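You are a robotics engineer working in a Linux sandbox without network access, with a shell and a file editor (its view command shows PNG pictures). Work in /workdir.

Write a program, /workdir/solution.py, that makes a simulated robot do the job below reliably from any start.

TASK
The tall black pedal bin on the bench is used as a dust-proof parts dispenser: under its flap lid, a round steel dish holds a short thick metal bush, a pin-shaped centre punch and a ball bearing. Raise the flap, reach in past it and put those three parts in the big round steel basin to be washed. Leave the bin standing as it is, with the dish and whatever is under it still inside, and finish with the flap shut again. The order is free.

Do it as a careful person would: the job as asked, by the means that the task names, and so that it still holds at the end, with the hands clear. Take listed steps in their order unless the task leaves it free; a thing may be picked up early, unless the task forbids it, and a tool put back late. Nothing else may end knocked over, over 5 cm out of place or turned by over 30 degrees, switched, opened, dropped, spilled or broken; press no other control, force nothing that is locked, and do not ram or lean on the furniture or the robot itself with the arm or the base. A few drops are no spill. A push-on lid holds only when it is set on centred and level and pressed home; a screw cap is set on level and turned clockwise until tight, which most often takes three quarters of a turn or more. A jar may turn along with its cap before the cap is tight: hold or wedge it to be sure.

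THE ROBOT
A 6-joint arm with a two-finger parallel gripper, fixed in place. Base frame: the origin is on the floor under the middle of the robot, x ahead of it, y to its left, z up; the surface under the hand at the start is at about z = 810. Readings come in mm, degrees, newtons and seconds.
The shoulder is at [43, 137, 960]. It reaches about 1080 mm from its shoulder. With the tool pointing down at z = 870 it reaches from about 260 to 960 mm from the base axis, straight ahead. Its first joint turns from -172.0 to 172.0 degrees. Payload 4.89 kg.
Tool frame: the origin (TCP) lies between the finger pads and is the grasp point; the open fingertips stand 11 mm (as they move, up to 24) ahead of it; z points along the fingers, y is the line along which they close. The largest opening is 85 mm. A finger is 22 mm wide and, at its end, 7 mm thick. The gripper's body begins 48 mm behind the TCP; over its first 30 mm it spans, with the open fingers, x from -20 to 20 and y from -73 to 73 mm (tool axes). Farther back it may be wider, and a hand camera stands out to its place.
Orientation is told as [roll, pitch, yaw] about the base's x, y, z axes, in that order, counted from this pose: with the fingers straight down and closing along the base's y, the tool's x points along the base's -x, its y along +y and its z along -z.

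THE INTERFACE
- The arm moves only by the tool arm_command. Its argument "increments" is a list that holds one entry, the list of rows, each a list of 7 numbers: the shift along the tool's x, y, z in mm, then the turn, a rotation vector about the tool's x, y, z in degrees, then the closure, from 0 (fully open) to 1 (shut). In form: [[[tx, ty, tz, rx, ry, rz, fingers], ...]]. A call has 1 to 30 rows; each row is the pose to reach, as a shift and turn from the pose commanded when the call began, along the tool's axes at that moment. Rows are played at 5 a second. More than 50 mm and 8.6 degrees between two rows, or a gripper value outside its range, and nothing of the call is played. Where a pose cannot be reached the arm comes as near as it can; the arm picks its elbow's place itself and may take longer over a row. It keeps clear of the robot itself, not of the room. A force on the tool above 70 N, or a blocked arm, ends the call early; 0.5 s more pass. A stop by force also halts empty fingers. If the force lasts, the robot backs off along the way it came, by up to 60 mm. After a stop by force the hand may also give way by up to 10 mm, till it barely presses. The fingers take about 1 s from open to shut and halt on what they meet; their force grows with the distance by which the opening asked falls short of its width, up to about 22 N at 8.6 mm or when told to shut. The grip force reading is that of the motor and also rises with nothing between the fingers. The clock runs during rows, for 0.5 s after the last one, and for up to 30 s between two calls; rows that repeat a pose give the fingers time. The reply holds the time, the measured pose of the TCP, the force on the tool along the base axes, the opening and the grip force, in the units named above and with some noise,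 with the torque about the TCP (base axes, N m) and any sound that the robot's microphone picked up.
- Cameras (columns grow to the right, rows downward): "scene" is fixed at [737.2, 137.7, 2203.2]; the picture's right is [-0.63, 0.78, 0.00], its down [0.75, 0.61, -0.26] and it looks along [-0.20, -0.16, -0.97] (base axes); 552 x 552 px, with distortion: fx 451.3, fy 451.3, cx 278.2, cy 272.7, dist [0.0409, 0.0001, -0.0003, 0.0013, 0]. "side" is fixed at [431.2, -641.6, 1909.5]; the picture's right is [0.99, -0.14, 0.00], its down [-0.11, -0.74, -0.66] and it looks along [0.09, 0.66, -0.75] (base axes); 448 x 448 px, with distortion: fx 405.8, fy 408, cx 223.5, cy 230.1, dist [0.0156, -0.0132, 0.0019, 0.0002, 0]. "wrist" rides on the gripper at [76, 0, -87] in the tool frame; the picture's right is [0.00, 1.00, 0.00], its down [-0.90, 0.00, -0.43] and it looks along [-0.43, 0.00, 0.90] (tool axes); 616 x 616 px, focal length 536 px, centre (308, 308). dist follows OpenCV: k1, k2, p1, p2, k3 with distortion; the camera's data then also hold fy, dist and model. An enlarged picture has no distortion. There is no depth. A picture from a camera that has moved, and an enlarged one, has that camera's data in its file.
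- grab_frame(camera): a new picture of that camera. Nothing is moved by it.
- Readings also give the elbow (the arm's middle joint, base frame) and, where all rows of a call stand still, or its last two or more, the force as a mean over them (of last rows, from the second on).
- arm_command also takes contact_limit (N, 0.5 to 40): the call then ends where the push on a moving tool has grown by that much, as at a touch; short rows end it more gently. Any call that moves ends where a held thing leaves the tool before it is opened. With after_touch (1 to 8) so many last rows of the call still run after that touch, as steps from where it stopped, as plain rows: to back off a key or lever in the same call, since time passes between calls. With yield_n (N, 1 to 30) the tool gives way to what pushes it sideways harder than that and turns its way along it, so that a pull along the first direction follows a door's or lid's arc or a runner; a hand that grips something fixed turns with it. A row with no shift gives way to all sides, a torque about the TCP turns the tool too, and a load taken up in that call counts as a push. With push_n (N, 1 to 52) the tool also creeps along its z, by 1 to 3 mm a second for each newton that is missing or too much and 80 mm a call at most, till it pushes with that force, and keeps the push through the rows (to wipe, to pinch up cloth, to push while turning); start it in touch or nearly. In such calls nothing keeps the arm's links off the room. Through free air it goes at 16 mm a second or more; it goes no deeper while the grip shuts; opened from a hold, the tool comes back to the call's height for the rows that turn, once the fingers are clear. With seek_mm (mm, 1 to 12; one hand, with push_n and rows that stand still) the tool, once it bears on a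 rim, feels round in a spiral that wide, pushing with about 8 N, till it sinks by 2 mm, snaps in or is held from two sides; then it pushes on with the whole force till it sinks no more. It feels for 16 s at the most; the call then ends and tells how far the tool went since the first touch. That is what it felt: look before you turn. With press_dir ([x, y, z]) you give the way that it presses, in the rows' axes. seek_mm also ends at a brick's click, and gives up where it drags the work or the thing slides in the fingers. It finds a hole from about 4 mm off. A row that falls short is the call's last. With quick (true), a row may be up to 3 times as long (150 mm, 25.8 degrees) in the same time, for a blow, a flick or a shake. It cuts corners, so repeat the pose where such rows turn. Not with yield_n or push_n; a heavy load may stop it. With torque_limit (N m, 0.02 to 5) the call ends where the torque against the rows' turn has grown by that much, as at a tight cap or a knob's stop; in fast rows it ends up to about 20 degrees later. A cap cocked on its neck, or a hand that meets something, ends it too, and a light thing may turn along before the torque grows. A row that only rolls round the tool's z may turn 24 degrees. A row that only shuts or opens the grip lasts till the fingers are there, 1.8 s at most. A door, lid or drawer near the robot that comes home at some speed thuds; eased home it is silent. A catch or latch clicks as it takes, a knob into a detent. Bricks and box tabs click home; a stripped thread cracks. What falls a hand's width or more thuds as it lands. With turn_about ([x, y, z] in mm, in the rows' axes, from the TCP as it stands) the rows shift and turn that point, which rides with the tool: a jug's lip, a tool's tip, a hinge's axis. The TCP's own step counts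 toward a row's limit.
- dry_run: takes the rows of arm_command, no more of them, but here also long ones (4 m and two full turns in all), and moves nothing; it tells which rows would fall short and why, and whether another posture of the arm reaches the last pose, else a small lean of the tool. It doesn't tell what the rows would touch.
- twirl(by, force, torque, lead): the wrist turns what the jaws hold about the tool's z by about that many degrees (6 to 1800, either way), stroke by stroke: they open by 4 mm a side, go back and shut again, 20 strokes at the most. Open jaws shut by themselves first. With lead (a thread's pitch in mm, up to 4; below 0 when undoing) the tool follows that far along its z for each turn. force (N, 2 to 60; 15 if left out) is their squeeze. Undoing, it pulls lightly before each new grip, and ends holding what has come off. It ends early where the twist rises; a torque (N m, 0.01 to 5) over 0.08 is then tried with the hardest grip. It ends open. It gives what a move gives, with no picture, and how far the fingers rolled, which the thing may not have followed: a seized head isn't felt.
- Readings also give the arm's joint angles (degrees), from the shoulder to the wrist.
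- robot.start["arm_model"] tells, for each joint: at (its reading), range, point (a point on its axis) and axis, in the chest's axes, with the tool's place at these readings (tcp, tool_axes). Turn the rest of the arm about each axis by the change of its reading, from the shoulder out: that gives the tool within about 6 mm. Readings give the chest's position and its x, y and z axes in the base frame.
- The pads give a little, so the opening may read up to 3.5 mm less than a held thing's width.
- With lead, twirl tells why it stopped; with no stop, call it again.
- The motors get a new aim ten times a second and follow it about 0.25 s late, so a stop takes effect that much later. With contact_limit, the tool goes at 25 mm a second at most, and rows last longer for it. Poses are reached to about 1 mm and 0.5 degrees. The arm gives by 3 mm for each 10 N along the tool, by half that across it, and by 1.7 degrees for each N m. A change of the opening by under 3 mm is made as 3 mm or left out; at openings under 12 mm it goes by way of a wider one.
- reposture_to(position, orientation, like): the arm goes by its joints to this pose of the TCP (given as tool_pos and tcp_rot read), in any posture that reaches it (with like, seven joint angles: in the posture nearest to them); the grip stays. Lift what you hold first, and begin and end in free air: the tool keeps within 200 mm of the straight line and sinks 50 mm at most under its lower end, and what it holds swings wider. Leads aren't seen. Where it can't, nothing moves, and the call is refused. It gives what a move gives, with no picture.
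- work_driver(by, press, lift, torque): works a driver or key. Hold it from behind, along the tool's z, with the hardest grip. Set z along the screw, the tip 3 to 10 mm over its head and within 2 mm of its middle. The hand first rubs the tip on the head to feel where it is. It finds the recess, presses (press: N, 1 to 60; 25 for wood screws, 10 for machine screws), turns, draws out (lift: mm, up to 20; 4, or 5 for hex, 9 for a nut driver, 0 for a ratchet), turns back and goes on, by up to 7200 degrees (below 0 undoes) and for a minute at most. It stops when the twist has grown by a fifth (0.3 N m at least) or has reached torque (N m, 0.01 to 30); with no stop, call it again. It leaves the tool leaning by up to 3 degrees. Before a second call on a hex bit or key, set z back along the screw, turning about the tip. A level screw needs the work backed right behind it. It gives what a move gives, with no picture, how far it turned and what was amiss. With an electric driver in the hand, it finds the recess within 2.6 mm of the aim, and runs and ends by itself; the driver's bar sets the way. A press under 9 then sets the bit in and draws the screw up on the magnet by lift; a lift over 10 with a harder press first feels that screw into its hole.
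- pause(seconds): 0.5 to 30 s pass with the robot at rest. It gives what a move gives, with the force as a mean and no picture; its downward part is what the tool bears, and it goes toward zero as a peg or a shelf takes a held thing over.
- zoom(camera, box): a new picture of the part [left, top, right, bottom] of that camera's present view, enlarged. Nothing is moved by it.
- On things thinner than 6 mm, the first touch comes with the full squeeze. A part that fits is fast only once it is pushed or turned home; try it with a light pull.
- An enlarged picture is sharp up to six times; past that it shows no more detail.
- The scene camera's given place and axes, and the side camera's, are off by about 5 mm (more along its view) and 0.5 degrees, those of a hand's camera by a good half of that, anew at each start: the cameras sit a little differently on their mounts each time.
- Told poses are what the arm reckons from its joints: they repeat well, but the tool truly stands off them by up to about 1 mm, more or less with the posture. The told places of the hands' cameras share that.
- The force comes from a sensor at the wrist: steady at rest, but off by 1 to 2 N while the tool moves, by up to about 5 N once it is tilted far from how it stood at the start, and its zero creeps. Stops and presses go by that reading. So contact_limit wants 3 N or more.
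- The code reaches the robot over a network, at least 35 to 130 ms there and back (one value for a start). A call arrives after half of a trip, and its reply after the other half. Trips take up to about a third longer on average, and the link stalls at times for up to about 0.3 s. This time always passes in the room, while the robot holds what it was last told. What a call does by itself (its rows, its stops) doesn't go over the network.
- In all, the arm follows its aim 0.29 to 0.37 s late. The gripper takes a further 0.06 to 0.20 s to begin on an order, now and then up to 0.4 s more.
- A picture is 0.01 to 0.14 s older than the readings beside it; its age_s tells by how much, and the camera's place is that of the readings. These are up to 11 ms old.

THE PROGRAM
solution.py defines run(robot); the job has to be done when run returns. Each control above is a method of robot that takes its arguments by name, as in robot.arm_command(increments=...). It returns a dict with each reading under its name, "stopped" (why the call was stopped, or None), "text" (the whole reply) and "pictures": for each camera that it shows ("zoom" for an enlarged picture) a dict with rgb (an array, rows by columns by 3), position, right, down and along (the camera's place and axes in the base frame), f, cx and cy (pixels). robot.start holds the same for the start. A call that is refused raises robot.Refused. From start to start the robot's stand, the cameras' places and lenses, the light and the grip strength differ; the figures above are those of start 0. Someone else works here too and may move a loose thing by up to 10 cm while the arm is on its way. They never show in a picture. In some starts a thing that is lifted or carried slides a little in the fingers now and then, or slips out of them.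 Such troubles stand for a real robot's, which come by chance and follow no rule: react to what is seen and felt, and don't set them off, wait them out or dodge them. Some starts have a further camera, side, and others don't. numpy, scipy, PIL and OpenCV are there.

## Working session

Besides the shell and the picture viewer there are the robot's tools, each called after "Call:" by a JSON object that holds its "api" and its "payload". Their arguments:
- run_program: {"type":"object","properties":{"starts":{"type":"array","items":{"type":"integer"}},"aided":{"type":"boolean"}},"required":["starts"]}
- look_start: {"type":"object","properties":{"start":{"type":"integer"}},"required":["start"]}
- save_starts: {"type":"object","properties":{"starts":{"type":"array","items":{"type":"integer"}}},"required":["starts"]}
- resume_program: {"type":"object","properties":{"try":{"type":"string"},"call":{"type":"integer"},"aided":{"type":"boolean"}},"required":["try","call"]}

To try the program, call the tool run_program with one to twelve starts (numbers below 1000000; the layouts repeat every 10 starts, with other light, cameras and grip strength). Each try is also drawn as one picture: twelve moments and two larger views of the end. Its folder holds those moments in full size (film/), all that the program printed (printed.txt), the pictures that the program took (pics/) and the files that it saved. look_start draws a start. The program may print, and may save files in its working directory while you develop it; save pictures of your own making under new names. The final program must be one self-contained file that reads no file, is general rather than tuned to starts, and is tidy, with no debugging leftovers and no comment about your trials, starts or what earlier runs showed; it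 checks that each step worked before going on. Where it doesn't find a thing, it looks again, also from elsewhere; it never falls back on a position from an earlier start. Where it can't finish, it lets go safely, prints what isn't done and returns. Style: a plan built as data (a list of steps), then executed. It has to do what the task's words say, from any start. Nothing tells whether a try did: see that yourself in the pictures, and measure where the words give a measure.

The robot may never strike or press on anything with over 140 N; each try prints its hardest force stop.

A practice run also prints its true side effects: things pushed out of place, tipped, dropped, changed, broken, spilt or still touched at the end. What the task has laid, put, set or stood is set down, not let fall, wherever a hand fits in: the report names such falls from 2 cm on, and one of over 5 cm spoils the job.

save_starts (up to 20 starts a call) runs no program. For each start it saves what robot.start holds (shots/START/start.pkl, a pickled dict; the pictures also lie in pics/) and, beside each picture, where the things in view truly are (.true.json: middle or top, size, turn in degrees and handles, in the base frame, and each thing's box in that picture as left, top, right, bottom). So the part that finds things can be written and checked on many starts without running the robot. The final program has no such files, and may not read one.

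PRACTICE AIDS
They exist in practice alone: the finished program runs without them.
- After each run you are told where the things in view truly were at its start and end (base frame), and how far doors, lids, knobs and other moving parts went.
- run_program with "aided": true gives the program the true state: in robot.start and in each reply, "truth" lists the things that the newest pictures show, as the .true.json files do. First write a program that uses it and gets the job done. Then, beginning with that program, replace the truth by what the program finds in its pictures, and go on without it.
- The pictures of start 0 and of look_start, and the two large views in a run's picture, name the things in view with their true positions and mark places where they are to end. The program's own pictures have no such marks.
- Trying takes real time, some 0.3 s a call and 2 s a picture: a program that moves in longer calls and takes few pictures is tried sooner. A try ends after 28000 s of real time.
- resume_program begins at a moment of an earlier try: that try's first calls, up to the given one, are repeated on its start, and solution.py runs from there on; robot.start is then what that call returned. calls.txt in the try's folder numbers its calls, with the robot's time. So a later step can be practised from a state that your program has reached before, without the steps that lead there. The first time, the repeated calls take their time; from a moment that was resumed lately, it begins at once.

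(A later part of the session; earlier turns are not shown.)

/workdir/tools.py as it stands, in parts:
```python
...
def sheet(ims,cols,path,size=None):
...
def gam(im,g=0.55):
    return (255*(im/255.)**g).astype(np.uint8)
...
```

```bash
cd /workdir && cat src/e_job.py
```

```text
# ---------------------------------------------------------------- the job

def view_pose(target, distance, side, lean=0.0):
    """The hand's pose for a look at the target, with the camera on that side of the hand and the tool leaning so far."""
    axes = turn(np.cross(side, UP), lean) @ axes_from(-UP, side)
    along = axes @ turn((0, 1, 0), -CAMERA_LEAN) @ UP
    return target - along * distance - axes @ CAMERA_PLACE, axes


@dataclass
class TabGrip:
    """The fingers above and below the tab, coming in from one of its ends at a slant that changes as the flap rises."""
    side: int
    slants: tuple

    def slant(self, angle):
        return float(np.interp(angle, (SHUT, 0.8 * OPEN, OPEN), self.slants))

    def pose(self, pedal_bin, angle, back=0.0):
        axes = turn(UP, self.side * self.slant(angle)) @ axes_from(-pedal_bin.front, -self.side * pedal_bin.axis)
        out = FLAP_RADIUS + 5.5 + 9 * math.sin(math.radians(self.slant(angle)))
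        tips = pedal_bin.centre + pedal_bin.front * out - self.side * pedal_bin.axis * 17
        return pedal_bin.swung((tips - (tip_reach(CAGE) + back) * axes[:, 2], axes), angle)

    def arc(self, pedal_bin, first, last):
        poses = [self.pose(pedal_bin, angle) for angle in np.linspace(first, last, 2 + int(abs(last - first) / 3.5))]
        return [pose for a, b in zip(poses, poses[1:]) for pose in straight(a, b, swing=5.0)]

    def angle_at(self, pedal_bin, place):
        return min(np.arange(SHUT, OPEN + 1, 0.5), key=lambda angle: np.linalg.norm(self.pose(pedal_bin, angle)[0] - place))


class Job:
    def __init__(self, robot):
        self.robot, self.arm = robot, Arm(robot)
        self.kin = self.arm.kin
        self.mount = np.zeros(6)
        self.bin = self.basin = self.dish = None
        self.flap_views, self.basin_pose, self.basin_floor, self.tab_grip = [], None, None, None
        self.in_dish, self.in_basin, self.failed_grasps = {}, {}, []
        self.held, self.caged = None, False
        self.way_out = []

    # Moving and looking.

    def distance(self, points, pedal_bin):
        """How far points are from the things on the bench. Until it is found, the bin may stand anywhere."""
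        if pedal_bin is None:
            return points[..., 2] - (BENCH_Z + FLAP_HEIGHT + FLAP_DOME)
        return np.min([pedal_bin.distance(points), self.basin.distance(points), points[..., 2] - CLUTTER_Z], axis=0)

    def room(self, joints):
        """How far the arm, with what it holds, keeps from the things on the bench."""
        centres, radii = self.kin.balls(joints, self.arm.opening)
        return (self.distance(centres, self.bin) - radii).min(-1) - (15.0 if self.held else 0.0)

    def is_free(self, pose):
        joints = self.kin.solve(pose)
        return (joints is not None and self.kin.spare(joints) > 4 and self.room(joints)[0] > 5
                and self.kin.own_room(joints)[0] > 5)

    def move(self, poses, **options):
        if not self.arm.play(poses, **options):
            raise Trouble(f"the arm was stopped: {self.arm.halted}")

    def go_straight(self, pose, step=40.0, **options):
        self.move(straight(self.arm.pose, pose, step), **options)

    def try_travel(self, pose):
        """Go to a pose by a free way that the robot accepts. Returns whether there was one."""
        goal = self.kin.solve(pose)
        for way in ways(self.kin, self.arm.joints, goal, self.room) if goal is not None else ():
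            poses = self.kin.poses(way)[:-1] + [pose]
            if self.arm.can_play(poses):
                self.move(poses)
                self.arm.settle(pose)
                return True
        return False

    def travel(self, pose):
        if not self.try_travel(pose):
            raise Trouble("the arm finds no free way")

    def back_out(self):
        """Leave a tight place by the way that was noted on going in."""
        poses, self.way_out = self.way_out, []
        if poses:
            nearest = int(np.argmin([np.linalg.norm(place - self.arm.place) for place, _ in poses]))
            self.move(straight(self.arm.pose, poses[nearest], 20.0) + poses[nearest + 1:])

    def picture(self, camera):
        return self.robot.grab_frame(camera=camera)["pictures"][camera]

    def look(self, poses):
        """A view of the hand's camera from the first of these poses that the arm can get to."""
        if not self.held:
            self.arm.fingers(MAX_OPENING)
        if not any(map(self.try_travel, filter(self.is_free, poses))):
            raise Trouble("there is no free place to look from")
        return View(self.picture("wrist"), self.mount)

    def rise(self):
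        height = BENCH_Z + FLAP_HEIGHT + 180
        self.go_straight((self.arm.place * FLAT + max(self.arm.place[2], height) * UP, self.arm.axes))

    def search(self, likeness, height, examine):
        """Examine the places that far views rate highest, with the arm at one lookout after another."""
        places = grid(height * UP, 1080, 6.0).reshape(-1, 3)
        out = np.hypot(places[:, 0], places[:, 1])
        places = places[(out > 250) & (out < 1080) & (places[:, 0] > -300)]
        for lookout in (None, 40, -40, 0, 75, -70):
            pictures = []
            if lookout is not None:
                self.look(view_pose(650 * heading(lookout) + height * UP, distance, -heading(lookout)) for distance in (520, 440))
                pictures.append(shrunk(self.picture("wrist"), 3))
            pictures += [self.picture(camera) for camera in self.robot.start["pictures"] if camera != "wrist"]
            scores = sum(np.maximum(np.concatenate([likeness(view, some) for some in np.array_split(places, 12)]) - 0.25, 0)
                         for view in map(View, pictures))
            near = places[np.argmax(scores)]
            if scores.max() > 0.05:
                if examine(near):
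                    return
                places = places[np.linalg.norm(places - near, axis=1) > 60]
        raise Trouble("it is nowhere to be seen")

    # The basin.

    def basin_poses(self, rim):
        return [view_pose(rim + 30 * unit(rim * FLAT), distance, turn(UP, yaw) @ -unit(rim * FLAT), lean)
                for yaw in (0, 35, -35) for distance in (440, 400) for lean in (0, -6, -12, -18)]

    def examine_basin(self, near):
        for _ in range(2):
            if not any(map(self.is_free, self.basin_poses(near))):
                return False
            view = self.look(self.basin_poses(near))
            basin = find_basin(view, near, near * FLAT)
            if basin is None:
                return False
            self.basin, self.basin_pose, self.basin_floor = basin, self.arm.pose, basin_map(view, basin)
            if np.linalg.norm((basin.rim - near) * FLAT) < 35:
                break
            near = basin.rim
        return True

    def locate_basin(self):
        self.search(basin_likeness, BENCH_Z + 140, self.examine_basin)

    def follow_basin(self):
        """Look at the basin again, in case it has been moved. Returns the map of its floor."""
        for poses in ([self.basin_pose], self.basin_poses(self.basin.rim)[8:], self.basin_poses(self.basin.rim)[16:]):
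            view = self.look(poses + self.basin_poses(self.basin.rim))
            basin = find_basin(view, self.basin.rim, self.basin.axes[:, 0])
            if basin is not None:
                self.basin = basin
                return basin_map(view, basin)
        raise Trouble("the basin is no longer to be seen")

    # The bin and its flap.

    def flap_poses(self, centre, side):
        across = side * np.cross(UP, unit(centre * FLAT))
        return [view_pose(centre, 310, turn(UP, yaw) @ across, CAMERA_LEAN) for yaw in (0, 25, -25, 50, -50)]

    def examine_flap(self, near):
        """Measure the shut flap and its tab from above, in two views that are half a turn apart."""
        views, centre = [], near
        for side in (1, -1):
            if not any(map(self.is_free, self.flap_poses(centre, side))):
                return False
            views.append(self.look(self.flap_poses(centre, side)))
            centre = find_flap(views[-1], centre)
            if centre is None:
                return False
        centre, _ = calibrate(self.mount, views, centre)
        front = find_front(views, centre)
        if front is None:
            return False
        self.bin, self.flap_views, self.dish = Bin(centre, front), views, None
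        return True

    def locate_bin(self):
        self.search(flap_likeness, BENCH_Z + FLAP_HEIGHT, self.examine_flap)

    def tab_room(self, grip, angle, back):
        """How far the arm keeps from the things round it, from itself and from its limits, at one station of the arc."""
        joints = self.kin.solve(grip.pose(self.bin, angle, back))
        if joints is None:
            return -100.0
        centres, radii = self.kin.balls(joints, TAB_OPENING)
        gaps = self.distance(centres[0], replace(self.bin, flap=(angle,))) - radii
        return min(gaps[radii > FINGER_BALL].min(), self.kin.own_room(joints)[0], 3 * self.kin.spare(joints))

    def tab_grips(self):
        """The grips on the tab with which the arm can follow the flap all the way, those with the most room first."""
        stations = [(SHUT, TAB_APPROACH), *((angle, 0.0) for angle in np.linspace(SHUT, OPEN, 26)), (OPEN, TAB_APPROACH)]
        slants, rated = range(10, 61, 5), []
        for side in (1, -1):
            table = [[self.tab_room(TabGrip(side, (slant,) * 3), *station) for slant in slants] for station in stations]
            for knots in itertools.product(slants, repeat=3):
                grip = TabGrip(side, knots)
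                rooms = np.array([np.interp(grip.slant(angle), slants, row) for (angle, _), row in zip(stations, table)])
                if rooms.min() > 0:
                    rated.append((np.exp(-rooms / 6).sum() + 0.005 * np.abs(np.diff(knots)).sum(), grip))
        return [grip for _, grip in sorted(rated, key=lambda r: r[0])]

    def choose_tab_grip(self):
        """Bring the hand before the tab, in a grip whose whole arc the robot accepts. Returns the grip."""
        self.arm.fingers(TAB_OPENING)
        for grip in self.tab_grips()[:60:6]:
            first, last = (grip.pose(self.bin, angle, TAB_APPROACH) for angle in (SHUT, OPEN))
            if self.try_travel(first) and self.arm.can_play([*grip.arc(self.bin, SHUT, OPEN + 1), last]):
                return grip
        raise Trouble("the arm cannot follow the tab")

    def reach_tab(self, angle):
        self.way_out = [self.arm.pose]
        self.go_straight(self.tab_grip.pose(self.bin, angle), contact_limit=5.0)

    def feel_tab(self, depth):
        """Press lightly on the tab from above. Returns the height of its middle."""
        place, axes = self.tab_grip.pose(self.bin, SHUT)
        if not self.arm.touch(place - depth * UP, axes):
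            raise Trouble("the fingers do not find the tab")
        return self.arm.place[2] + self.arm.opening / 2 - TAB_TOP

    def cage_tab(self):
        self.arm.fingers(CAGE)
        self.caged, self.bin.flap = True, (SHUT, OPEN)

    def swing_flap(self, angle):
        self.move(self.tab_grip.arc(self.bin, self.tab_grip.angle_at(self.bin, self.arm.place), angle))

    def leave_tab(self, angle):
        self.caged, self.way_out = False, [self.tab_grip.pose(self.bin, angle, TAB_APPROACH)]
        self.go_straight(self.tab_grip.pose(self.bin, angle))
        self.arm.fingers(TAB_OPENING)
        self.back_out()

    def ease_flap_home(self):
        """Lower the caged flap, slowly at the last, and feel that it lies on the rim."""
        self.swing_flap(SHUT + 4)
        self.caged = False
        gap = self.feel_tab(CAGE / 2 + 4) - self.bin.centre[2]
        self.leave_tab(SHUT + math.degrees(gap / (HINGE_BACK + TAB_OUT)))
        if gap > 3:
            raise Trouble("the flap does not come down onto the rim")
        self.bin.flap = (SHUT,)

    def raise_flap(self):
        if self.tab_grip is not None and not self.flap_is_open():
            self.locate_bin()
        if self.bin.flap == (SHUT,):
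            self.tab_grip = self.choose_tab_grip()
            self.reach_tab(SHUT)
            self.bin.centre[2] = self.feel_tab(TAB_OPENING / 2 + 10)
            self.go_straight(self.tab_grip.pose(self.bin, SHUT))
            self.cage_tab()
            self.swing_flap(OPEN + 1)
            self.leave_tab(OPEN)
        self.survey_dish()
        self.bin.flap = (OPEN,)

    def shut_flap(self):
        if self.tab_grip is None:
            return
        if self.bin.flap == (OPEN,):
            self.follow_dish(self.look(self.dish_poses(0)))
        elif self.flap_is_shut():
            return
        self.bin.flap = (SHUT, OPEN)
        self.arm.fingers(TAB_OPENING)
        self.travel(self.tab_grip.pose(self.bin, OPEN, TAB_APPROACH))
        self.reach_tab(OPEN)
        self.arm.fingers(0)
        if not 2 < self.arm.opening < 10:
            self.arm.fingers(TAB_OPENING)
            raise Trouble("the tab is not between the fingers")
        self.cage_tab()
        self.ease_flap_home()
        if not self.flap_is_shut():
            raise Trouble("the flap is not seen to be shut")

    def flap_is_open(self):
        return self.bin.flap != (SHUT,) and find_dish(self.look(self.dish_poses(0)), self.bin.centre - DISH_DOWN * UP, 40) is not None

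    def flap_is_shut(self):
        for side in (-1, 1):
            view = self.look(self.flap_poses(self.bin.centre, side))
            centre = find_flap(view, self.bin.centre)
            if centre is not None and abs(centre[2] - self.bin.centre[2]) < 12 and find_front([view], centre) is not None:
                return True
        return False

    # The dish and the parts.

    def dish_poses(self, way):
        floor = self.bin.centre - DISH_DOWN * UP if self.dish is None else self.dish
        return [view_pose(floor, distance, turn(UP, way + yaw) @ self.bin.front)
                for yaw in (0, 20, -20, 40, -40) for distance in (290, 315)]

    def follow_dish(self, view):
        """Update the dish's place from a view, and the bin's too if they have been moved together."""
        floor = find_dish(view, self.dish, 0)
        if floor is None:
            raise Trouble("the dish is not to be seen")
        if np.linalg.norm(floor - self.dish) > 15:
            self.bin.centre, self.flap_views = self.bin.centre + (floor - self.dish) * FLAT, []
        self.dish = floor

    def survey_dish(self, turned=0):
        """Measure the dish and the parts that are still in it, in views from three sides."""
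        views = [self.look(self.dish_poses(way + turned)) for way in (0, -80, 80)]
        if self.dish is None:
            floors = [find_dish(view, self.bin.centre - DISH_DOWN * UP, 40) for view in views]
            floors = [floor for floor in floors if floor is not None]
            if len(floors) < 2:
                raise Trouble("the dish is not to be seen")
            _, self.dish = calibrate(self.mount, self.flap_views, self.bin.centre, views, np.median(floors, axis=0))
        else:
            self.follow_dish(views[0])
        self.in_dish = {}
        for part in PARTS:
            sighting = None if part in self.in_basin else find_in_dish(part, views, self.dish, self.in_dish.values())
            if sighting is not None:
                self.in_dish[part] = sighting

    def hover(self, grasp):
        return grasp.place * FLAT + (self.bin.centre[2] + 65) * UP, grasp.axes

    def choose_grasp(self, part):
        """The grasp that leaves the most room round the fingers and the hand."""
        others = [sighting for other, sighting in self.in_dish.items() if other is not part]

        def merit(grasp):
            track = self.kin.follow([self.hover(grasp), grasp.pose])
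            if track is None:
                return -np.inf
            fingers = finger_points(grasp.opening) @ grasp.axes.T + grasp.place
            tight = min([dish_distance(fingers, self.dish).min(), *(other.distance(fingers).min() for other in others)])
            centres, radii = self.kin.balls(track, grasp.opening)
            wall = (self.bin.distance(centres, hollow=True) - radii).min()
            again = sum(np.linalg.norm(g.place - grasp.place) < 3 and angle_between(g.axes, grasp.axes) < 25
                        for g in self.failed_grasps)
            return (min(tight, wall, (grasp.opening - grasp.width) / 2) + 0.1 * min(tight, 10) + 0.06 * min(wall, 25)
                    - 0.005 * angle_between(grasp.axes, self.arm.axes) - 4 * again)

        grasp = max(grasps(self.in_dish[part], self.dish), key=merit)
        if merit(grasp) < -10:
            raise Trouble("the fingers cannot get round it")
        return grasp

    def aim(self, part):
        """Bring the hand above the part, and see from there that it still lies as it did. Returns the grasp."""
        for attempt in range(4):
            if part not in self.in_dish:
                self.survey_dish(turned=(0, 30, -30, 15)[attempt])
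            if part not in self.in_dish:
                if attempt:
                    break
                continue
            grasp = self.choose_grasp(part)
            self.arm.fingers(grasp.opening)
            self.travel(self.hover(grasp))
            view = View(self.picture("wrist"), self.mount)
            self.follow_dish(view)
            planned = self.in_dish.pop(part)
            seen = find_in_dish(part, [view], self.dish)
            if seen is not None:
                self.in_dish[part] = seen
                off = grasp.axes.T @ (seen.middle - planned.middle)
                if np.all(np.abs(off) < (4.0, 2.5, 1.0)) and abs(seen.axis @ planned.axis) > 0.99:
                    return grasp
        raise Trouble("it is not to be seen in the dish")

    def check_hold(self):
        if self.held and self.arm.opening < self.held.width - 6:
            self.held = None
            raise Trouble("it slipped out of the fingers")

    def pick(self, part):
        grasp = self.aim(part)
        del self.in_dish[part]
        self.way_out = [self.hover(grasp)]
        self.failed_grasps.append(grasp)
        above = grasp.place + 45 * UP, grasp.axes
        self.go_straight(above, contact_limit=8.0)
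        self.arm.settle(above)
        self.arm.line(*grasp.pose, step=5.0, contact_limit=4.0)
        if self.arm.place[2] > grasp.place[2] + 4 and self.arm.touch(*grasp.pose) and self.arm.place[2] > grasp.place[2] + 4:
            raise Trouble("the fingers met something on the way down")
        self.arm.fingers(0)
        if abs(self.arm.opening - grasp.width) > 4.5:
            self.arm.fingers(grasp.opening)
            raise Trouble("the fingers did not close on it")
        self.failed_grasps.pop()
        self.held = grasp
        self.go_straight(above, step=10.0)
        self.back_out()
        self.check_hold()

    def set_down(self, pose, hover, highest):
        """Lower the held part until it rests, at most so far above the pose, and let go. Returns whether it did."""
        down = pose[1][:, 2]
        self.travel(hover)
        self.way_out = [hover]
        self.arm.line(pose[0] - 25 * down, pose[1], contact_limit=6.0)
        rests = self.arm.touch(pose[0] + 15 * down, pose[1]) and (pose[0] - self.arm.place) @ down < highest
        self.check_hold()
        if rests:
            self.arm.fingers(self.held.width + RELEASE_PLAY)
            self.held = None
            self.go_straight((self.arm.place - 30 * down, pose[1]), step=10.0)
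        self.back_out()
        return rests

    def put_in_basin(self):
        """Set the held part down so that there is room left for the others. Returns how it lies, in the basin's axes."""
        self.follow_basin()
        self.check_hold()
        clutter = clutter_map(self.basin_floor, self.in_basin.values())
        later = [next(grasps(sighting, self.dish)) for sighting in self.in_dish.values()]
        queue = [free_spots(self.basin, clutter, grasp) for grasp in (self.held, *later)]
        refused = []
        for index in np.argsort(outlook(queue, self.in_basin.values())):
            spot = queue[0][index]
            pose = self.basin.floor + self.basin.axes @ spot.place, self.basin.axes @ spot.axes
            hover = pose[0] + 175 * self.basin.normal, pose[1]
            if any(np.linalg.norm(spot.place - place) < 30 for place in refused) or not self.kin.follow([hover, pose]):
                continue
            if self.set_down(pose, hover, highest=18.0 + 6 * len(refused)):
                return spot.lying
            refused.append(spot.place)
            if len(refused) == 3:
                break
        raise Trouble("there is no free place for it in the basin")

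    def transfer(self, part):
        if self.held is None:
            self.pick(part)
        lying = self.put_in_basin()
        self.in_basin[part] = lying
        before, self.basin_floor = self.basin_floor, self.follow_basin()
        if changed_area(before, self.basin_floor, lying.middle, 60) < 100:
            del self.in_basin[part]
            raise Trouble("it is not seen in the basin")

    def recover(self):
        if self.held and self.arm.opening < self.held.width - 6:
            self.held = None
        if self.caged:
            self.ease_flap_home()
        self.back_out()

    def let_go(self):
        """Put a part that is still in the fingers back where it was taken."""
        if self.held:
            self.set_down(self.held.pose, self.hover(self.held), highest=20.0)


# ---------------------------------------------------------------- the plan

@dataclass
class Step:
    """One step of the plan. It is done only if the step that it needs was."""
    name: str
    action: callable
    arguments: tuple = ()
    needs: str = ""
    tries: int = 3


PLAN = [
    Step("lift the hand", Job.rise),
    Step("find the basin", Job.locate_basin, needs="lift the hand", tries=2),
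    Step("find the bin", Job.locate_bin, needs="find the basin", tries=2),
    Step("raise the flap", Job.raise_flap, needs="find the bin"),
    *(Step(f"put the {part.name} in the basin", Job.transfer, (part,), needs="raise the flap", tries=4) for part in PARTS),
    Step("shut the flap", Job.shut_flap),
]


def succeeds(name, action, *arguments):
    try:
        action(*arguments)
    except (Trouble, arguments[0].robot.Refused) as trouble:
        print(f"{name}: {trouble}")
        return False
    return True


def run(robot):
    job, done = Job(robot), {""}
    for step in PLAN:
        for _ in range(step.tries if step.needs in done else 0):
            if succeeds(step.name, step.action, job, *step.arguments):
                done.add(step.name)
                break
            succeeds("back out", Job.recover, job)
        else:
            succeeds("let go", Job.let_go, job)
    missing = [step.name for step in PLAN if step.name not in done]
    print("Not done: " + "; ".join(missing) if missing else "The three parts are in the basin and the flap is shut.")
```

```bash
cd /workdir && cat src/b_sight.py src/c_find.py
```

```text
# ---------------------------------------------------------------- pictures

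def sample(image, pixels):
    """The image's values at pixels, which are given as column + 1j * row; 0 outside."""
    return ndimage.map_coordinates(image, [pixels.imag, pixels.real], order=1)


def shrunk(picture, factor):
    """The picture as a camera with so many times fewer pixels each way would take it."""
    rgb = cv2.resize(picture["rgb"], None, fx=1 / factor, fy=1 / factor, interpolation=cv2.INTER_AREA)
    return {**picture, "rgb": rgb, **{key: picture[key] / factor for key in ("f", "fy", "cx", "cy") if key in picture}}


class View:
    """A picture with its camera. mount is a shift and a turn, in the camera's axes, that correct its told pose."""

    def __init__(self, picture, mount=np.zeros(6)):
        self.rgb, self.mount = np.asarray(picture["rgb"], np.float32), mount
        self.place = np.array(picture["position"], float)
        self.axes = np.column_stack([picture["right"], picture["down"], picture["along"]])
        self.fx, self.fy = picture["f"], picture.get("fy", picture["f"])
        self.middle = picture["cx"] + 1j * picture["cy"]
        self.distortion = picture.get("dist", np.zeros(2))[:2]
        self.grey = cv2.GaussianBlur(np.sqrt(self.rgb.mean(2) + 8), (0, 0), 0.9)
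        down, right = np.gradient(self.grey)
        slope = right + 1j * down + 1e-7
        size = np.abs(slope)
        self.grain = float(np.quantile(size, 0.3))
        rows, columns = np.indices(size.shape)
        pixels, way = columns + 1j * rows, slope / size
        crest = (size >= sample(size, pixels + way)) & (size > sample(size, pixels - way))
        self.edges = crest * way ** 2 * size ** 2 / (size ** 2 + (4 * self.grain) ** 2)
        self.blurred = {}

    def local(self, points):
        axes = self.axes @ cv2.Rodrigues(np.radians(self.mount[3:]))[0]
        return (points - self.place - self.axes @ self.mount[:3]) @ axes

    def project(self, points):
        p = self.local(points)
        w = (p[..., 0] + 1j * p[..., 1]) / np.maximum(p[..., 2], 1.0)
        out = np.minimum(w.real ** 2 + w.imag ** 2, 2.0)
        w = w * (1 + out * (self.distortion[0] + out * self.distortion[1]))
        return self.middle + self.fx * w.real + 1j * self.fy * w.imag

    def trace(self, outline):
        """The pixels of an outline, and the directions across it."""
        pixels = self.project(outline[..., 0, :])
        along = self.project(outline[..., 0, :] + outline[..., 1, :]) - pixels
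        return pixels, 1j * along / (np.abs(along) + 1e-9)

    def shows(self, pixels, margin=2):
        rows, columns = self.grey.shape
        return ((pixels.real > margin) & (pixels.real < columns - 1 - margin)
                & (pixels.imag > margin) & (pixels.imag < rows - 1 - margin))

    def erase(self, outline, width):
        """Leave out the edges that run along this outline from now on."""
        pixels, across = self.trace(outline)
        pixels = (pixels[:, None] + across[:, None] * np.arange(-width, width + 0.1, 0.5) + 0.5 + 0.5j)
        inside = self.shows(pixels)
        where = pixels.imag[inside].astype(int), pixels.real[inside].astype(int)
        parallel = (self.edges[where] * np.broadcast_to(across[:, None], pixels.shape)[inside].conj() ** 2).real
        self.edges[where] *= parallel < 0.8 * np.abs(self.edges[where])
        self.blurred = {}

    def support(self, outline, blur):
        """For each point of an outline, from -1 to 1, how well an edge runs along it within about blur pixels."""
        if blur not in self.blurred:
            self.blurred[blur] = ndimage.gaussian_filter(self.edges, blur) * blur * math.sqrt(2 * math.pi)
        pixels, across = self.trace(outline)
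        inside = self.shows(pixels)
        pixels = np.where(inside, pixels + 0.5 + 0.5j, 0)
        found = self.blurred[blur][pixels.imag.astype(int), pixels.real.astype(int)]
        return inside * np.clip((found * across.conj() ** 2).real, -1, 1)


def circle(radius, height=0.0, count=48, arc=(0, 360)):
    """An outline: for each of its points, the place and the direction in which it runs."""
    a = np.radians(arc[0] + (arc[1] - arc[0]) * (np.arange(count) + 0.5) / count)
    out = np.column_stack([np.cos(a), np.sin(a), 0 * a])
    return np.stack([out * radius + height * UP, np.cross(UP, out)], axis=1)


def segment(a, b, count):
    a, b = np.array(a, float), np.array(b, float)
    return np.array([(a + (b - a) * (k + 0.5) / count, unit(b - a)) for k in range(count)])


def placed(outline, places, axes=np.eye(3)):
    """The outline turned to those axes and set at one place, or at each of many."""
    return outline @ axes.T + np.asarray(places)[..., None, None, :] * [[1], [0]]


def grid(middle, half, step, axes=np.eye(3)):
    """Places on a square in the plane of the first two axes."""
    marks = np.arange(-round(half / step), round(half / step) + 1) * step
    return middle + marks[:, None, None] * axes[:, 0] + marks[None, :, None] * axes[:, 1]


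def fit(sightings, guess, spread, reaches):
    """The values near guess at which sightings(values), a list of (view, outline, sign), lies on the edges.

    sign is 1 for an edge that is darker on the outside of a circle, -1 for one that is brighter, 0 for either.
    Also returns the share of the outlines in sight that found an edge.
    """
    values = guess = np.array(guess, float)
    for reach in reaches:
        steps = np.arange(-reach, reach + 0.1, 0.25)
        matches = []
        for view, outline, sign in sightings(values):
            pixels, across = view.trace(outline)
            rays = pixels[:, None] + across[:, None] * steps
            slope = sample(view.grey, rays - across[:, None] / 2) - sample(view.grey, rays + across[:, None] / 2)
            slope = slope * sign if sign else np.abs(slope)
            best = np.argmax(slope * (1 - 0.5 * (steps / reach) ** 2), axis=1)
            size = np.maximum(slope[np.arange(len(best)), best], 0)
            seen = view.shows(pixels, reach + 2)
            matches.append((pixels + across * steps[best], across, seen * size / np.hypot(size, 5 * view.grain), seen))

        def misses(x):
            return np.concatenate([((view.project(outline[:, 0]) - edge) * across.conj()).real
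                                   for (view, outline, _), (edge, across, _, _) in zip(sightings(x), matches)])

        weight = np.concatenate([m[2] for m in matches])
        for _ in range(3):
            trust = weight / np.hypot(1, misses(values) / (0.3 * reach))
            values = least_squares(lambda x: np.r_[trust * misses(x), 2 * (x - guess) / spread], values, max_nfev=4).x
    found = (weight > 0.5) & (np.abs(misses(values)) < 1.2)
    return values, found.sum() / max(1, sum(m[3].sum() for m in matches))


# ---------------------------------------------------------------- the bin, the dish and the basin in pictures

FLAP_EDGE = circle(FLAP_RADIUS, FLAP_EDGE_TOP, 90)
FLAP_FACE = np.concatenate([circle(r, 15.0, count)[:, 0] for r, count in ((20, 4), (50, 10), (80, 14), (103, 20))])
TAB_EDGE = np.concatenate([segment((TAB_OUT, -28, 3), (TAB_OUT, 28, 3), 14), segment((122, 38, 3), (140, 35, 3), 6),
                           segment((122, -38, 3), (140, -35, 3), 6)])
DISH_EDGE = circle(DISH_RADIUS, DISH_HEIGHT, 90)
DISH_FLOOR_EDGE = circle(DISH_FLOOR_RADIUS, 0.0, 45)
MAP_HALF = 150


def leanings(*angles):
    return [np.eye(3)] + [turn(heading(way), angle) for angle in angles for way in range(0, 360, 45)]


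def best_place(outline, view, near, half, depth, step, blur, axes=np.eye(3)):
    """The place in a block about near where the view supports the outline most, and that support."""
    found = []
    for height in np.arange(-depth, depth + 1, 2.0 * step):
        places = grid(near + height * UP, half, step).reshape(-1, 3)
        scores = view.support(placed(outline, places, axes), blur).mean(-1)
        found.append((places[np.argmax(scores)], scores.max()))
    return max(found, key=lambda f: f[1])


def flap_likeness(view, places):
    """How much a far view looks like the flap at each place: a round edge about a smooth, dark face."""
    edge = view.support(placed(FLAP_EDGE[::2], places), 1.5).mean(-1)
    face = view.project(places[..., None, :] + FLAP_FACE)
    busy = np.where(view.shows(face), sample(ndimage.gaussian_filter(np.abs(view.edges) ** 3, 2), face), 0.15).mean(-1)
    bright = np.median(sample(view.grey, face), axis=-1)
    return edge - 6 * np.maximum(busy - 0.05, 0) - 0.08 * np.maximum(bright - 10, 0)


def rim_likeness(view, places, axes):
    """How much the view looks like the basin's rim at each place: a band brighter than both its sides."""
    band, inside, outside = (sample(view.grey, view.project(places[..., None, :] + circle(r, h, 24)[:, 0] @ axes.T))
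                             for r, h in ((197, 0), (165, -15), (232, 0)))
    return np.clip(np.minimum(band - inside, band - outside) / 2, -0.5, 1).mean(-1)


def basin_likeness(view, places):
    return np.max([rim_likeness(view, places, axes) for axes in leanings(9)], axis=0)


def find_flap(view, near):
    """The middle of the shut flap in a view from above, or None."""
    rough, _ = best_place(FLAP_EDGE[::2], view, near, 120, 32, 4.0, 4.0)
    centre, share = fit(lambda x: [(view, placed(FLAP_EDGE, x), 0)], rough, 30.0, (10, 6, 3, 2))
    return centre if share > 0.7 else None


def find_front(views, centre):
    """The direction in which the tab stands out from the flap, or None."""
    ways_out = np.arange(0, 360, 0.5)
    outlines = np.array([placed(TAB_EDGE, centre, turn(UP, way)) for way in ways_out])
    scores = np.mean([view.support(outlines, 2.0).mean(-1) for view in views], axis=0)
    if scores.max() < 0.35:
        return None
    (way,), _ = fit(lambda x: [(view, placed(TAB_EDGE, centre, turn(UP, x[0])), 0) for view in views],
                    [ways_out[np.argmax(scores)]], 5.0, (4, 2))
    return heading(way)


def find_dish(view, near, depth):
    """The middle of the dish's floor, at most depth above or below near, or None."""
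    rough, _ = best_place(np.concatenate([DISH_EDGE[::2], DISH_FLOOR_EDGE[::2]]), view, near, 110, depth, 2.5, 2.5)
    floor, share = fit(lambda x: [(view, placed(DISH_EDGE, x), 1)], rough, [10.0, 10.0, depth + 0.05], (8, 4, 2))
    return floor if share > 0.7 else None


def calibrate(mount, flap_views, flap, dish_views=(), dish=np.zeros(3)):
    """Correct the hand camera's mount so that its views from different sides agree. Returns the flap's and dish's places."""
    def sightings(x):
        mount[:] = x[:6]
        return ([(view, placed(FLAP_EDGE, x[6:9]), 0) for view in flap_views]
                + [(view, placed(DISH_EDGE, x[9:]), 1) for view in dish_views])

    values, share = fit(sightings, np.r_[np.zeros(6), flap, dish], np.r_[MOUNT_SPREAD, [30.0] * 6], (14, 8, 4, 2, 2))
    if share < 0.7:
        mount[:] = 0
        raise Trouble("the views from different sides do not agree")
    mount[:] = values[:6]
    return values[6:9], values[9:]


def find_basin(view, near, outward):
    """The basin whose rim lies about near, or None."""
    def basin(x):
        return Basin(x[:3], axes_from([x[3], x[4], 100.0], outward))

    def rings(count):
        return lambda x: [(view, placed(circle(r, h, 72), x[:3], basin(x).axes), sign) for r, h, sign in BASIN_RINGS[:count]]

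    places = grid(near, 128, 8.0).reshape(-1, 3)
    rough = places[np.argmax(basin_likeness(view, places))]
    outline = np.concatenate([circle(r, h - BASIN_HEIGHT, 36) for r, h, _ in BASIN_RINGS[:3]])
    guesses = [(*best_place(outline, view, rough, 20, 32, 4.0, 3.0, axes), axes[:, 2]) for axes in leanings(5, 10, 15)]
    fits = []
    for rim, _, normal in sorted(guesses, key=lambda g: -g[1])[:6]:
        values, _ = fit(rings(3), np.r_[rim - BASIN_HEIGHT * normal, 100 * normal[:2]], 30.0, (10, 6))
        fits.append(fit(rings(6), values, 30.0, (4, 3, 2)))
    values, share = max(fits, key=lambda f: f[1])
    return basin(values) if share > 0.5 else None


def basin_map(view, basin):
    """The basin's floor as seen from straight above, a mm to a cell, as the logarithm of its brightness."""
    grey = np.log(sample(view.grey, view.project(grid(basin.floor, MAP_HALF, 1.0, basin.axes))) ** 2 + 2)
    return grey - np.median(grey)


def clutter_map(floor, known):
    """1 where a map of the floor shows things other than the known parts, else 0.

    Things show by their edges across the basin's own rings, as dark patches, or by hiding the floor's ribs.
    """
    x, y = np.indices(floor.shape) - MAP_HALF
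    out = np.hypot(x, y) + 1
    by_x, by_y = np.gradient(ndimage.gaussian_filter(floor, 0.8))
    smooth = ndimage.median_filter(floor, 9)
    dark = smooth < np.median(smooth[out < BASIN_FLOOR_RADIUS]) - 0.45
    ribs = ndimage.gaussian_filter(np.abs(by_x * x + by_y * y) / out, 3)
    ribbed = (out > BASIN_RIBS[0]) & (out < BASIN_RIBS[1])
    marks = ((np.abs(by_y * x - by_x * y) > 0.075 * out) | (dark & (out < BASIN_FLOOR_RADIUS))
             | (ribbed & (ribs < 0.3 * np.quantile(ribs[ribbed], 0.8))))
    for part in known:
        marks &= part.distance(grid(part.middle[2] * UP, MAP_HALF, 1.0)) > 4 + part.middle[2] / 2
    patches, _ = ndimage.label(marks)
    things = (patches > 0) & (np.bincount(patches.ravel())[patches] > 25)
    return cv2.morphologyEx(things.astype(np.float32), cv2.MORPH_CLOSE, cv2.getStructuringElement(cv2.MORPH_ELLIPSE, (31, 31)))


def changed_area(before, after, spot, reach):
    """The largest patch within reach of a spot, in square mm, in which two maps of the basin's floor differ."""
    change = np.maximum(ndimage.minimum_filter(before, 3) - after, after - ndimage.maximum_filter(before, 3))
    x, y = np.indices(before.shape) - MAP_HALF
    near = np.hypot(x - spot[0], y - spot[1]) < reach
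    patches, _ = ndimage.label(near & (ndimage.gaussian_filter(np.maximum(change, 0), 2.5) > 0.12))
    return np.bincount(patches.ravel(), minlength=2)[1:].max()
```

```bash
cd /workdir && cat src/d_parts.py src/dev.py build.sh tools.py; ls runs/018_start34 runs/018_start34/pics | head -80; cat runs/018_start34/calls.txt | head -30
```

```text
# ---------------------------------------------------------------- the parts

@dataclass(frozen=True)
class Part:
    """A turned part: a cylinder with rings on its faces, and maybe a cone (base radius, tip radius, length) on one."""
    name: str
    radius: float
    length: float
    rings: tuple = ()
    cone: tuple = ()
    stands: bool = True
    lies: bool = True

    def outline(self, axis, sight):
        """The edges that show about the cylinder's middle when it is seen along sight."""
        end = self.length / 2
        near = -math.copysign(end, axis @ sight)
        edges = [circle(r, near, round(1.2 * r)) for r in (self.radius, *self.rings)]
        edges.append(circle(self.radius, -near, round(0.6 * self.radius), (-90, 90)))
        count = 1 + round(self.length * np.linalg.norm(np.cross(axis, unit(sight))) / 4)
        for s in (-1, 1):
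            edges.append(segment((0, s * self.radius, -end), (0, s * self.radius, end), count))
            if self.cone:
                edges.append(segment((0, s * self.cone[0], end), (0, s * self.cone[1], end + self.cone[2]), 7))
        return placed(np.concatenate(edges), np.zeros(3), axes_from(axis, -sight))


BUSH = Part("bush", 23.75, 40.0, rings=(12.25,))
BEARING = Part("ball bearing", 21.75, 14.0, rings=(8.25, 10.75, 18.0), lies=False)
PUNCH = Part("centre punch", 7.2, 34.5, cone=(5.8, 1.7, 26.5), stands=False)
PARTS = (BUSH, BEARING, PUNCH)
RELEASE_PLAY = 9.0


@dataclass
class Sighting:
    part: Part
    middle: np.ndarray
    axis: np.ndarray
    score: float = 0.0

    @property
    def upright(self):
        return abs(self.axis[2]) > 0.7

    def points(self):
        """Points spread over the part's surface."""
        part, end = self.part, self.part.length / 2
        sections = [(part.radius, -end), (part.radius, 0), (part.radius, end), (part.radius / 2, 0)]
        if part.cone:
            sections += [(part.cone[0], end + part.cone[2] / 2), (part.cone[1], end + part.cone[2])]
        outline = np.concatenate([circle(r, h, 12) for r, h in sections])
        return placed(outline, self.middle, axes_from(self.axis, UP + heading(0)))[:, 0]

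    def distance(self, points):
        part, end = self.part, self.part.length / 2
        body = cylinder_distance(points, self.middle, self.axis, part.radius, -end, end)
        if part.cone:
            return np.minimum(body, cylinder_distance(points, self.middle, self.axis, part.cone[0], end, end + part.cone[2]))
        return body


def find_part(part, views, floor, reach, taken=()):
    """The likeliest pose of the part on a level floor, within reach of that point and clear of the parts in taken."""
    def best(stances, middle, half, step, blur):
        found = []
        for yaw in stances:
            axis = UP if yaw is None else heading(yaw)
            places = grid(middle + UP * (part.length / 2 if yaw is None else part.radius), half, step)
            places = places[np.linalg.norm((places - floor) * FLAT, axis=-1) < reach + step]
            scores = np.mean([view.support(placed(part.outline(axis, middle - view.place), places), blur).mean(-1)
                              for view in views], axis=0)
            for other in taken:
                scores -= other.distance(places) < 0.6 * part.radius
            found.append((Sighting(part, places[np.argmax(scores)], axis, scores.max()), yaw))
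        return sorted(found, key=lambda f: -f[0].score)

    stances = [None] * part.stands + list(range(0, 360 if part.cone else 180, 8)) * part.lies
    closer = []
    for rough, yaw in best(stances, floor, reach, 1.5, 1.8)[:4]:
        closer += best([None] if yaw is None else yaw + np.arange(-4, 5, 2), rough.middle * FLAT + floor * UP, 2.5, 0.5, 1.0)
    return max((sighting for sighting, _ in closer), key=lambda s: s.score)


def find_in_dish(part, views, floor, taken=()):
    """The part as the views show it in the dish, or None."""
    for view in views:
        view.erase(placed(circle(DISH_FLOOR_RADIUS, 0.0, 2000), floor), 2)
        view.erase(placed(circle(DISH_INNER_RADIUS + 2, DISH_HEIGHT - 1, 2500), floor), 7)
    sighting = find_part(part, views, floor, DISH_FLOOR_RADIUS + 3 - part.radius, taken)
    return sighting if sighting.score > (0.3 if part.cone else 0.4) else None


def finger_points(opening):
    """Corners of both fingers near their ends, in the tool's frame."""
    tip = tip_reach(opening)
    return np.array([(x, side * (opening / 2 + y), tip - back) for side in (-1, 1)
                     for x in (-FINGER_HALF_WIDTH, 0, FINGER_HALF_WIDTH)
                     for y, back in ((0, 0), (7, 0), (0, 12), (13, 7), (13, 16), (13, 26))])


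def dish_distance(points, floor):
    """Signed distance of points from the dish's sloping wall."""
    d = points - floor
    out, height = np.hypot(d[..., 0], d[..., 1]), d[..., 2]
    wall = np.interp(height, [0, DISH_HEIGHT - 2], [DISH_FLOOR_RADIUS, DISH_INNER_RADIUS]) - out
    return np.where(height > DISH_HEIGHT, np.hypot(np.maximum(wall, 0), height - DISH_HEIGHT), wall)


@dataclass
class Grasp:
    """The hand's pose round a part, the opening on the way there, and the part's width between the fingers."""
    sighting: Sighting
    place: np.ndarray
    axes: np.ndarray
    opening: float
    width: float
    height: float

    @property
    def pose(self):
        return self.place, self.axes


def grasps(sighting, floor):
    """All ways to take the part from above. height is the TCP's above what the part rests on."""
    part = sighting.part
    if sighting.upright:
        holds = [(heading(yaw), 2 * part.radius, max(3.0, part.length - 21)) for yaw in range(0, 360, 10)]
    else:
        holds = [(way * sighting.axis, 2 * part.radius, max(3.0, part.radius - 9)) for way in (1, -1)]
        if not part.cone:
            holds += [(way * np.cross(UP, sighting.axis), part.length, part.radius - 5) for way in (1, -1)]
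    for x, width, tips in holds:
        for shift in (4.0, -3.0, 10.0) if part.cone else (0.0,):
            for play in (13.0, 8.0):
                height = tips + tip_reach(width)
                place = (sighting.middle + shift * sighting.axis) * FLAT + (floor[2] + height) * UP
                yield Grasp(sighting, place, axes_from(-UP, x), width + play, width, height)


@dataclass
class Spot:
    """A way to set a part down, in the basin's own axes: the hand's pose, the part, and points on it and on the fingers."""
    cost: float
    place: np.ndarray
    axes: np.ndarray
    lying: Sighting
    points: np.ndarray


def free_spots(basin, clutter, grasp):
    """The emptiest spots all round the basin's floor, but for its low half, where the washing fluid stands."""
    def in_hand(points):
        return (points - grasp.place) @ grasp.axes

    held = np.concatenate([in_hand(grasp.sighting.points()), finger_points(grasp.width + RELEASE_PLAY)])
    body = np.array([(x, y, 0) for x in (-25, 0, 25) for y in range(-75, 76, 15)])
    places = grid(grasp.height * UP, BASIN_FLOOR_RADIUS, 4.0).reshape(-1, 3)
    places = places[(places * FLAT) @ basin.axes[2] > -1]
    spots = []
    for yaw in (0, -25, 25):
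        axes = axes_from(-UP, heading(180 + yaw))
        inside = places[np.linalg.norm((places[:, None] + held @ axes.T) * FLAT, axis=-1).max(-1) < BASIN_FLOOR_RADIUS]
        cost = 0.0004 * abs(yaw) - 0.001 * inside @ basin.axes[2]
        for points, blur, weight in ((body, 14.0, 0.6), (held, 6.0, 1.0)):
            cells = (inside[:, None] + points @ axes.T)[..., :2] + MAP_HALF
            under = ndimage.map_coordinates(ndimage.gaussian_filter(clutter, blur), cells.T, order=1)
            cost += weight * (under.mean(0) + 0.2 * under.max(0))
        sectors = np.degrees(np.arctan2(inside[:, 1], inside[:, 0])) // 6
        for sector in np.unique(sectors):
            best = np.argmin(np.where(sectors == sector, cost, np.inf))
            lying = replace(grasp.sighting, middle=inside[best] + axes @ in_hand(grasp.sighting.middle),
                            axis=axes @ grasp.axes.T @ grasp.sighting.axis)
            spots.append(Spot(cost[best], inside[best], axes, lying, inside[best] + held @ axes.T))
    return sorted(spots, key=lambda spot: spot.cost)[:45]


def outlook(queue, taken):
    """For each spot of the first part in the queue, the least cost of setting it and the later ones down among those taken."""
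    costs, points = np.array([spot.cost for spot in queue[0]]), np.array([spot.points for spot in queue[0]])
    for other in taken:
        costs += 0.003 * np.maximum(12 - other.distance(points).min(-1), 0) ** 2
    if queue[1:]:
        costs += [outlook(queue[1:], [*taken, spot.lying]).min() for spot in queue[0]]
    return costs


# DEV
import time as _t, builtins as _b
_f = open('trace.txt', 'w')
def _p(*a): _b.print(*a, file=_f, flush=True)
np.set_printoptions(precision=1, suppress=True, linewidth=200)
def print(*a): _b.print(*a); _p('!!!', *a)
def _wrap(name):
    f = globals()[name]
    def g(*a, **k):
        t = _t.time(); r = f(*a, **k)
        _p('   ', name, str(r if name != 'fit' else round(r[1], 2))[:230].replace('\n', ''), '%.1fs' % (_t.time() - t)); return r
    globals()[name] = g
for _n in ('find_flap', 'find_front', 'find_dish', 'calibrate', 'find_basin', 'changed_area'): _wrap(_n)
_fp = find_part
def find_part(*a, **k):
    r = _fp(*a, **k); _p('    find_part', r.part.name, r.middle, r.axis.round(2).tolist(), round(r.score, 2)); return r
def _wrapm(cls, name):
    f = getattr(cls, name)
    def g(self, *a, **k):
        r = f(self, *a, **k); arm = getattr(self, 'arm', self); q = arm.reply
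        extra = r if isinstance(r, (bool, float, TabGrip)) else (r.place, round(bearing_of(r.axes[:, 0])), r.opening) if isinstance(r, Grasp) else r.middle if isinstance(r, Sighting) else ''
        _p(name, q['time_s'], q['tool_pos'], 'F', q['ft_force'], 'w', q['width'], arm.joints.round().astype(int).tolist(), str(arm.halted)[:40], extra); return r
    setattr(cls, name, g)
for _n in ('try_travel', 'feel_tab', 'choose_tab_grip', 'choose_grasp', 'pick', 'set_down', 'put_in_basin', 'reach_tab', 'leave_tab', 'flap_is_shut'): _wrapm(Job, _n)
for _n in ('touch', 'fingers'): _wrapm(Arm, _n)
_sd = Job.set_down
def _set(self, pose, hover, highest):
    t = Arm.touch
    def touch(arm, *a):
        r = t(arm, *a); _p('   REST', self.held.sighting.part.name, 'above plan by %.1f' % ((pose[0] - arm.place) @ pose[1][:, 2]), 'w', arm.opening); return r
    Arm.touch = touch
    try: return _sd(self, pose, hover, highest)
    finally: Arm.touch = t
Job.set_down = _set
_cp = Arm.can_play
def _can(self, poses):
    r = _cp(self, poses)
    if not r:
        thinned = poses[::-math.ceil(len(poses) / 30)][::-1]
        _p('REFUSED WAY', len(poses), self.robot.dry_run(increments=self.rows(thinned))["text"][:600])
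    return r
Arm.can_play = _can
_rd = Arm.read
def _read(self, reply):
    _rd(self, reply)
    for l in reply['text'].split('\n'):
        if 'sound' in l or 'heard' in l or 'thud' in l or 'left the' in l: _p('   SOUND', reply['time_s'], l)
Arm.read = _read
cd /workdir; cat src/a_core.py src/b_sight.py src/c_find.py src/d_parts.py src/e_job.py > final.py
cat final.py "$@" > solution.py; python3 -m py_compile solution.py; python3 -m pyflakes final.py 2>/dev/null; wc final.py
import pickle, json, numpy as np, cv2
from PIL import Image
def load(s):
    return pickle.load(open(f'/workdir/shots/{s}/start.pkl','rb'))
def truth(s):
    out={}
    for c in ('scene','wrist','side'):
        try:
            for t in json.load(open(f'/workdir/shots/{s}/pics/000_{c}.true.json'))['things']: out[t['name']]=t
        except FileNotFoundError: pass
    return out
def sheet(ims,cols,path,size=None):
    ims=[np.asarray(i) for i in ims]
    if size: ims=[cv2.resize(i,(size,size),interpolation=cv2.INTER_AREA if i.shape[0]>size else cv2.INTER_CUBIC) for i in ims]
    h=max(i.shape[0] for i in ims); w=max(i.shape[1] for i in ims)
    rows=(len(ims)+cols-1)//cols
    o=np.zeros((rows*h,cols*w,3),np.uint8)
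    for k,i in enumerate(ims):
        if i.ndim==2: i=np.dstack([i]*3)
        o[k//cols*h:k//cols*h+i.shape[0],k%cols*w:k%cols*w+i.shape[1]]=i
    Image.fromarray(o).save(path)
def pic(path):
    c=json.load(open(path.replace('.png','.json')))
    for k in ('position','right','down','along'): c[k]=np.array(c[k],float)
    c['rgb']=np.asarray(Image.open(path).convert('RGB'))
    return c
def ray(c,u,v):
    return c['right']*(u-c['cx'])/c['f']+c['down']*(v-c['cy'])/c['f']+c['along']
def onz(c,u,v,z):
    d=ray(c,u,v); return c['position']+d*(z-c['position'][2])/d[2]
def proj(c,P):
    q=np.asarray(P,float)-c['position']; z=q@c['along']
    return np.stack([c['cx']+c['f']*(q@c['right'])/z,c['cy']+c['f']*(q@c['down'])/z],-1)
def tri(*obs):
    A=np.zeros((3,3));b=np.zeros(3)
    for c,u,v in obs:
        d=ray(c,u,v);d/=np.linalg.norm(d);M=np.eye(3)-np.outer(d,d);A+=M;b+=M@c['position']
    return np.linalg.solve(A,b)
def gam(im,g=0.55):
    return (255*(im/255.)**g).astype(np.uint8)
def rect(c,o,ex,ey,half,res):
    g=np.arange(-half,half+1e-6,res)
    X,Y=np.meshgrid(g,g)
    P=np.asarray(o,float)+X[...,None]*np.asarray(ex)+Y[...,None]*np.asarray(ey)
    uv=proj(c,P).astype(np.float32)
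    return cv2.remap(c['rgb'],uv[...,0],uv[...,1],cv2.INTER_CUBIC)
def rings(im,res,rs):
    im=im.copy();h=im.shape[0]//2
    for r in rs:
        for a in np.radians(np.arange(0,360,10)):
            cv2.circle(im,(int(round(h+r/res*np.cos(a))),int(round(h+r/res*np.sin(a)))),1,(255,0,0),-1)
    return im
def getlog(d):
    L=pickle.load(open(f'{d}/log.pkl','rb'))
    for e in L:
        if e['pic']['rgb'].ndim<3: e['pic']['rgb']=cv2.imdecode(e['pic']['rgb'],1)
    return L
import glob,os,re
def logs(pat='runs/00[78]_start*'):
    ds=sorted(glob.glob(pat),key=lambda d:int(d.split('start')[1]))
    for d in ds:
        if os.path.exists(d+'/log.pkl'): yield int(d.split('start')[1]),getlog(d)
def tagged(L,t): return [e for e in L if e['tag']==t]
def sub(f,a,b,n=1):
    s=open(f).read(); assert s.count(a)==n,(a,s.count(a)); open(f,'w').write(s.replace(a,b))
runs/018_start34:
calls.txt
film
film.png
pics
printed.txt
solution.py
trace.txt

runs/018_start34/pics:
000_scene.json
000_scene.png
000_side.json
000_side.png
000_wrist.json
000_wrist.png
002_scene.json
002_scene.png
003_side.json
003_side.png
007_wrist.json
007_wrist.png
008_scene.json
008_scene.png
009_side.json
009_side.png
015_wrist.json
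015_wrist.png
016_scene.json
016_scene.png
017_side.json
017_side.png
021_wrist.json
021_wrist.png
025_wrist.json
025_wrist.png
050_wrist.json
050_wrist.png
056_wrist.json
056_wrist.png
060_wrist.json
060_wrist.png
066_wrist.json
066_wrist.png
081_wrist.json
081_wrist.png
099_wrist.json
099_wrist.png
106_wrist.json
106_wrist.png
118_wrist.json
118_wrist.png
133_wrist.json
133_wrist.png
139_wrist.json
139_wrist.png
151_wrist.json
151_wrist.png
169_wrist.json
169_wrist.png
175_wrist.json
175_wrist.png
195_wrist.json
195_wrist.png
1 1.3 s arm_command
2 1.4 s grab_frame
3 1.5 s grab_frame
4 6.4 s dry_run
5 10.4 s arm_command
6 10.5 s grab_frame
7 12.0 s grab_frame
8 12.1 s grab_frame
9 13.5 s dry_run
10 18.6 s arm_command
11 19.5 s arm_command
12 20.5 s arm_command
13 20.5 s grab_frame
14 20.9 s grab_frame
15 20.9 s grab_frame
16 22.3 s dry_run
17 23.2 s arm_command
18 24.1 s arm_command
19 24.2 s grab_frame
20 24.5 s dry_run
21 30.6 s arm_command
22 30.6 s grab_frame
23 32.7 s arm_command
24 33.8 s dry_run
25 38.5 s arm_command
26 39.4 s arm_command
27 40.3 s arm_command
28 40.4 s dry_run
29 42.4 s arm_command
30 44.6 s arm_command
```

```bash
cd /workdir && python3 -c "
from tools import *
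d='runs/018_start34/pics/'
sheet([gam(np.asarray(Image.open(d+f).convert('RGB'))) for f in ('015_wrist.png','021_wrist.png','025_wrist.png')],3,'tmp_a.png',size=500)
"; cat runs/018_start34/pics/015_wrist.json; cat runs/018_start34/pics/021_wrist.json
```

```text
{"position": [527.9, 19.1, 1471.2], "right": [0.9994, 0.035, -0.0014], "down": [0.035, -0.9994, -0.0019], "along": [-0.0015, 0.0019, -1.0], "f": 535.7, "cx": 308.0, "cy": 308.0, "age_s": 0.12}{"position": [527.8, 24.9, 1471.1], "right": [0.999, 0.0436, -0.0004], "down": [0.0436, -0.999, -0.0004], "along": [-0.0004, 0.0004, -1.0], "f": 535.7, "cx": 308.0, "cy": 308.0, "age_s": 0.133}
```

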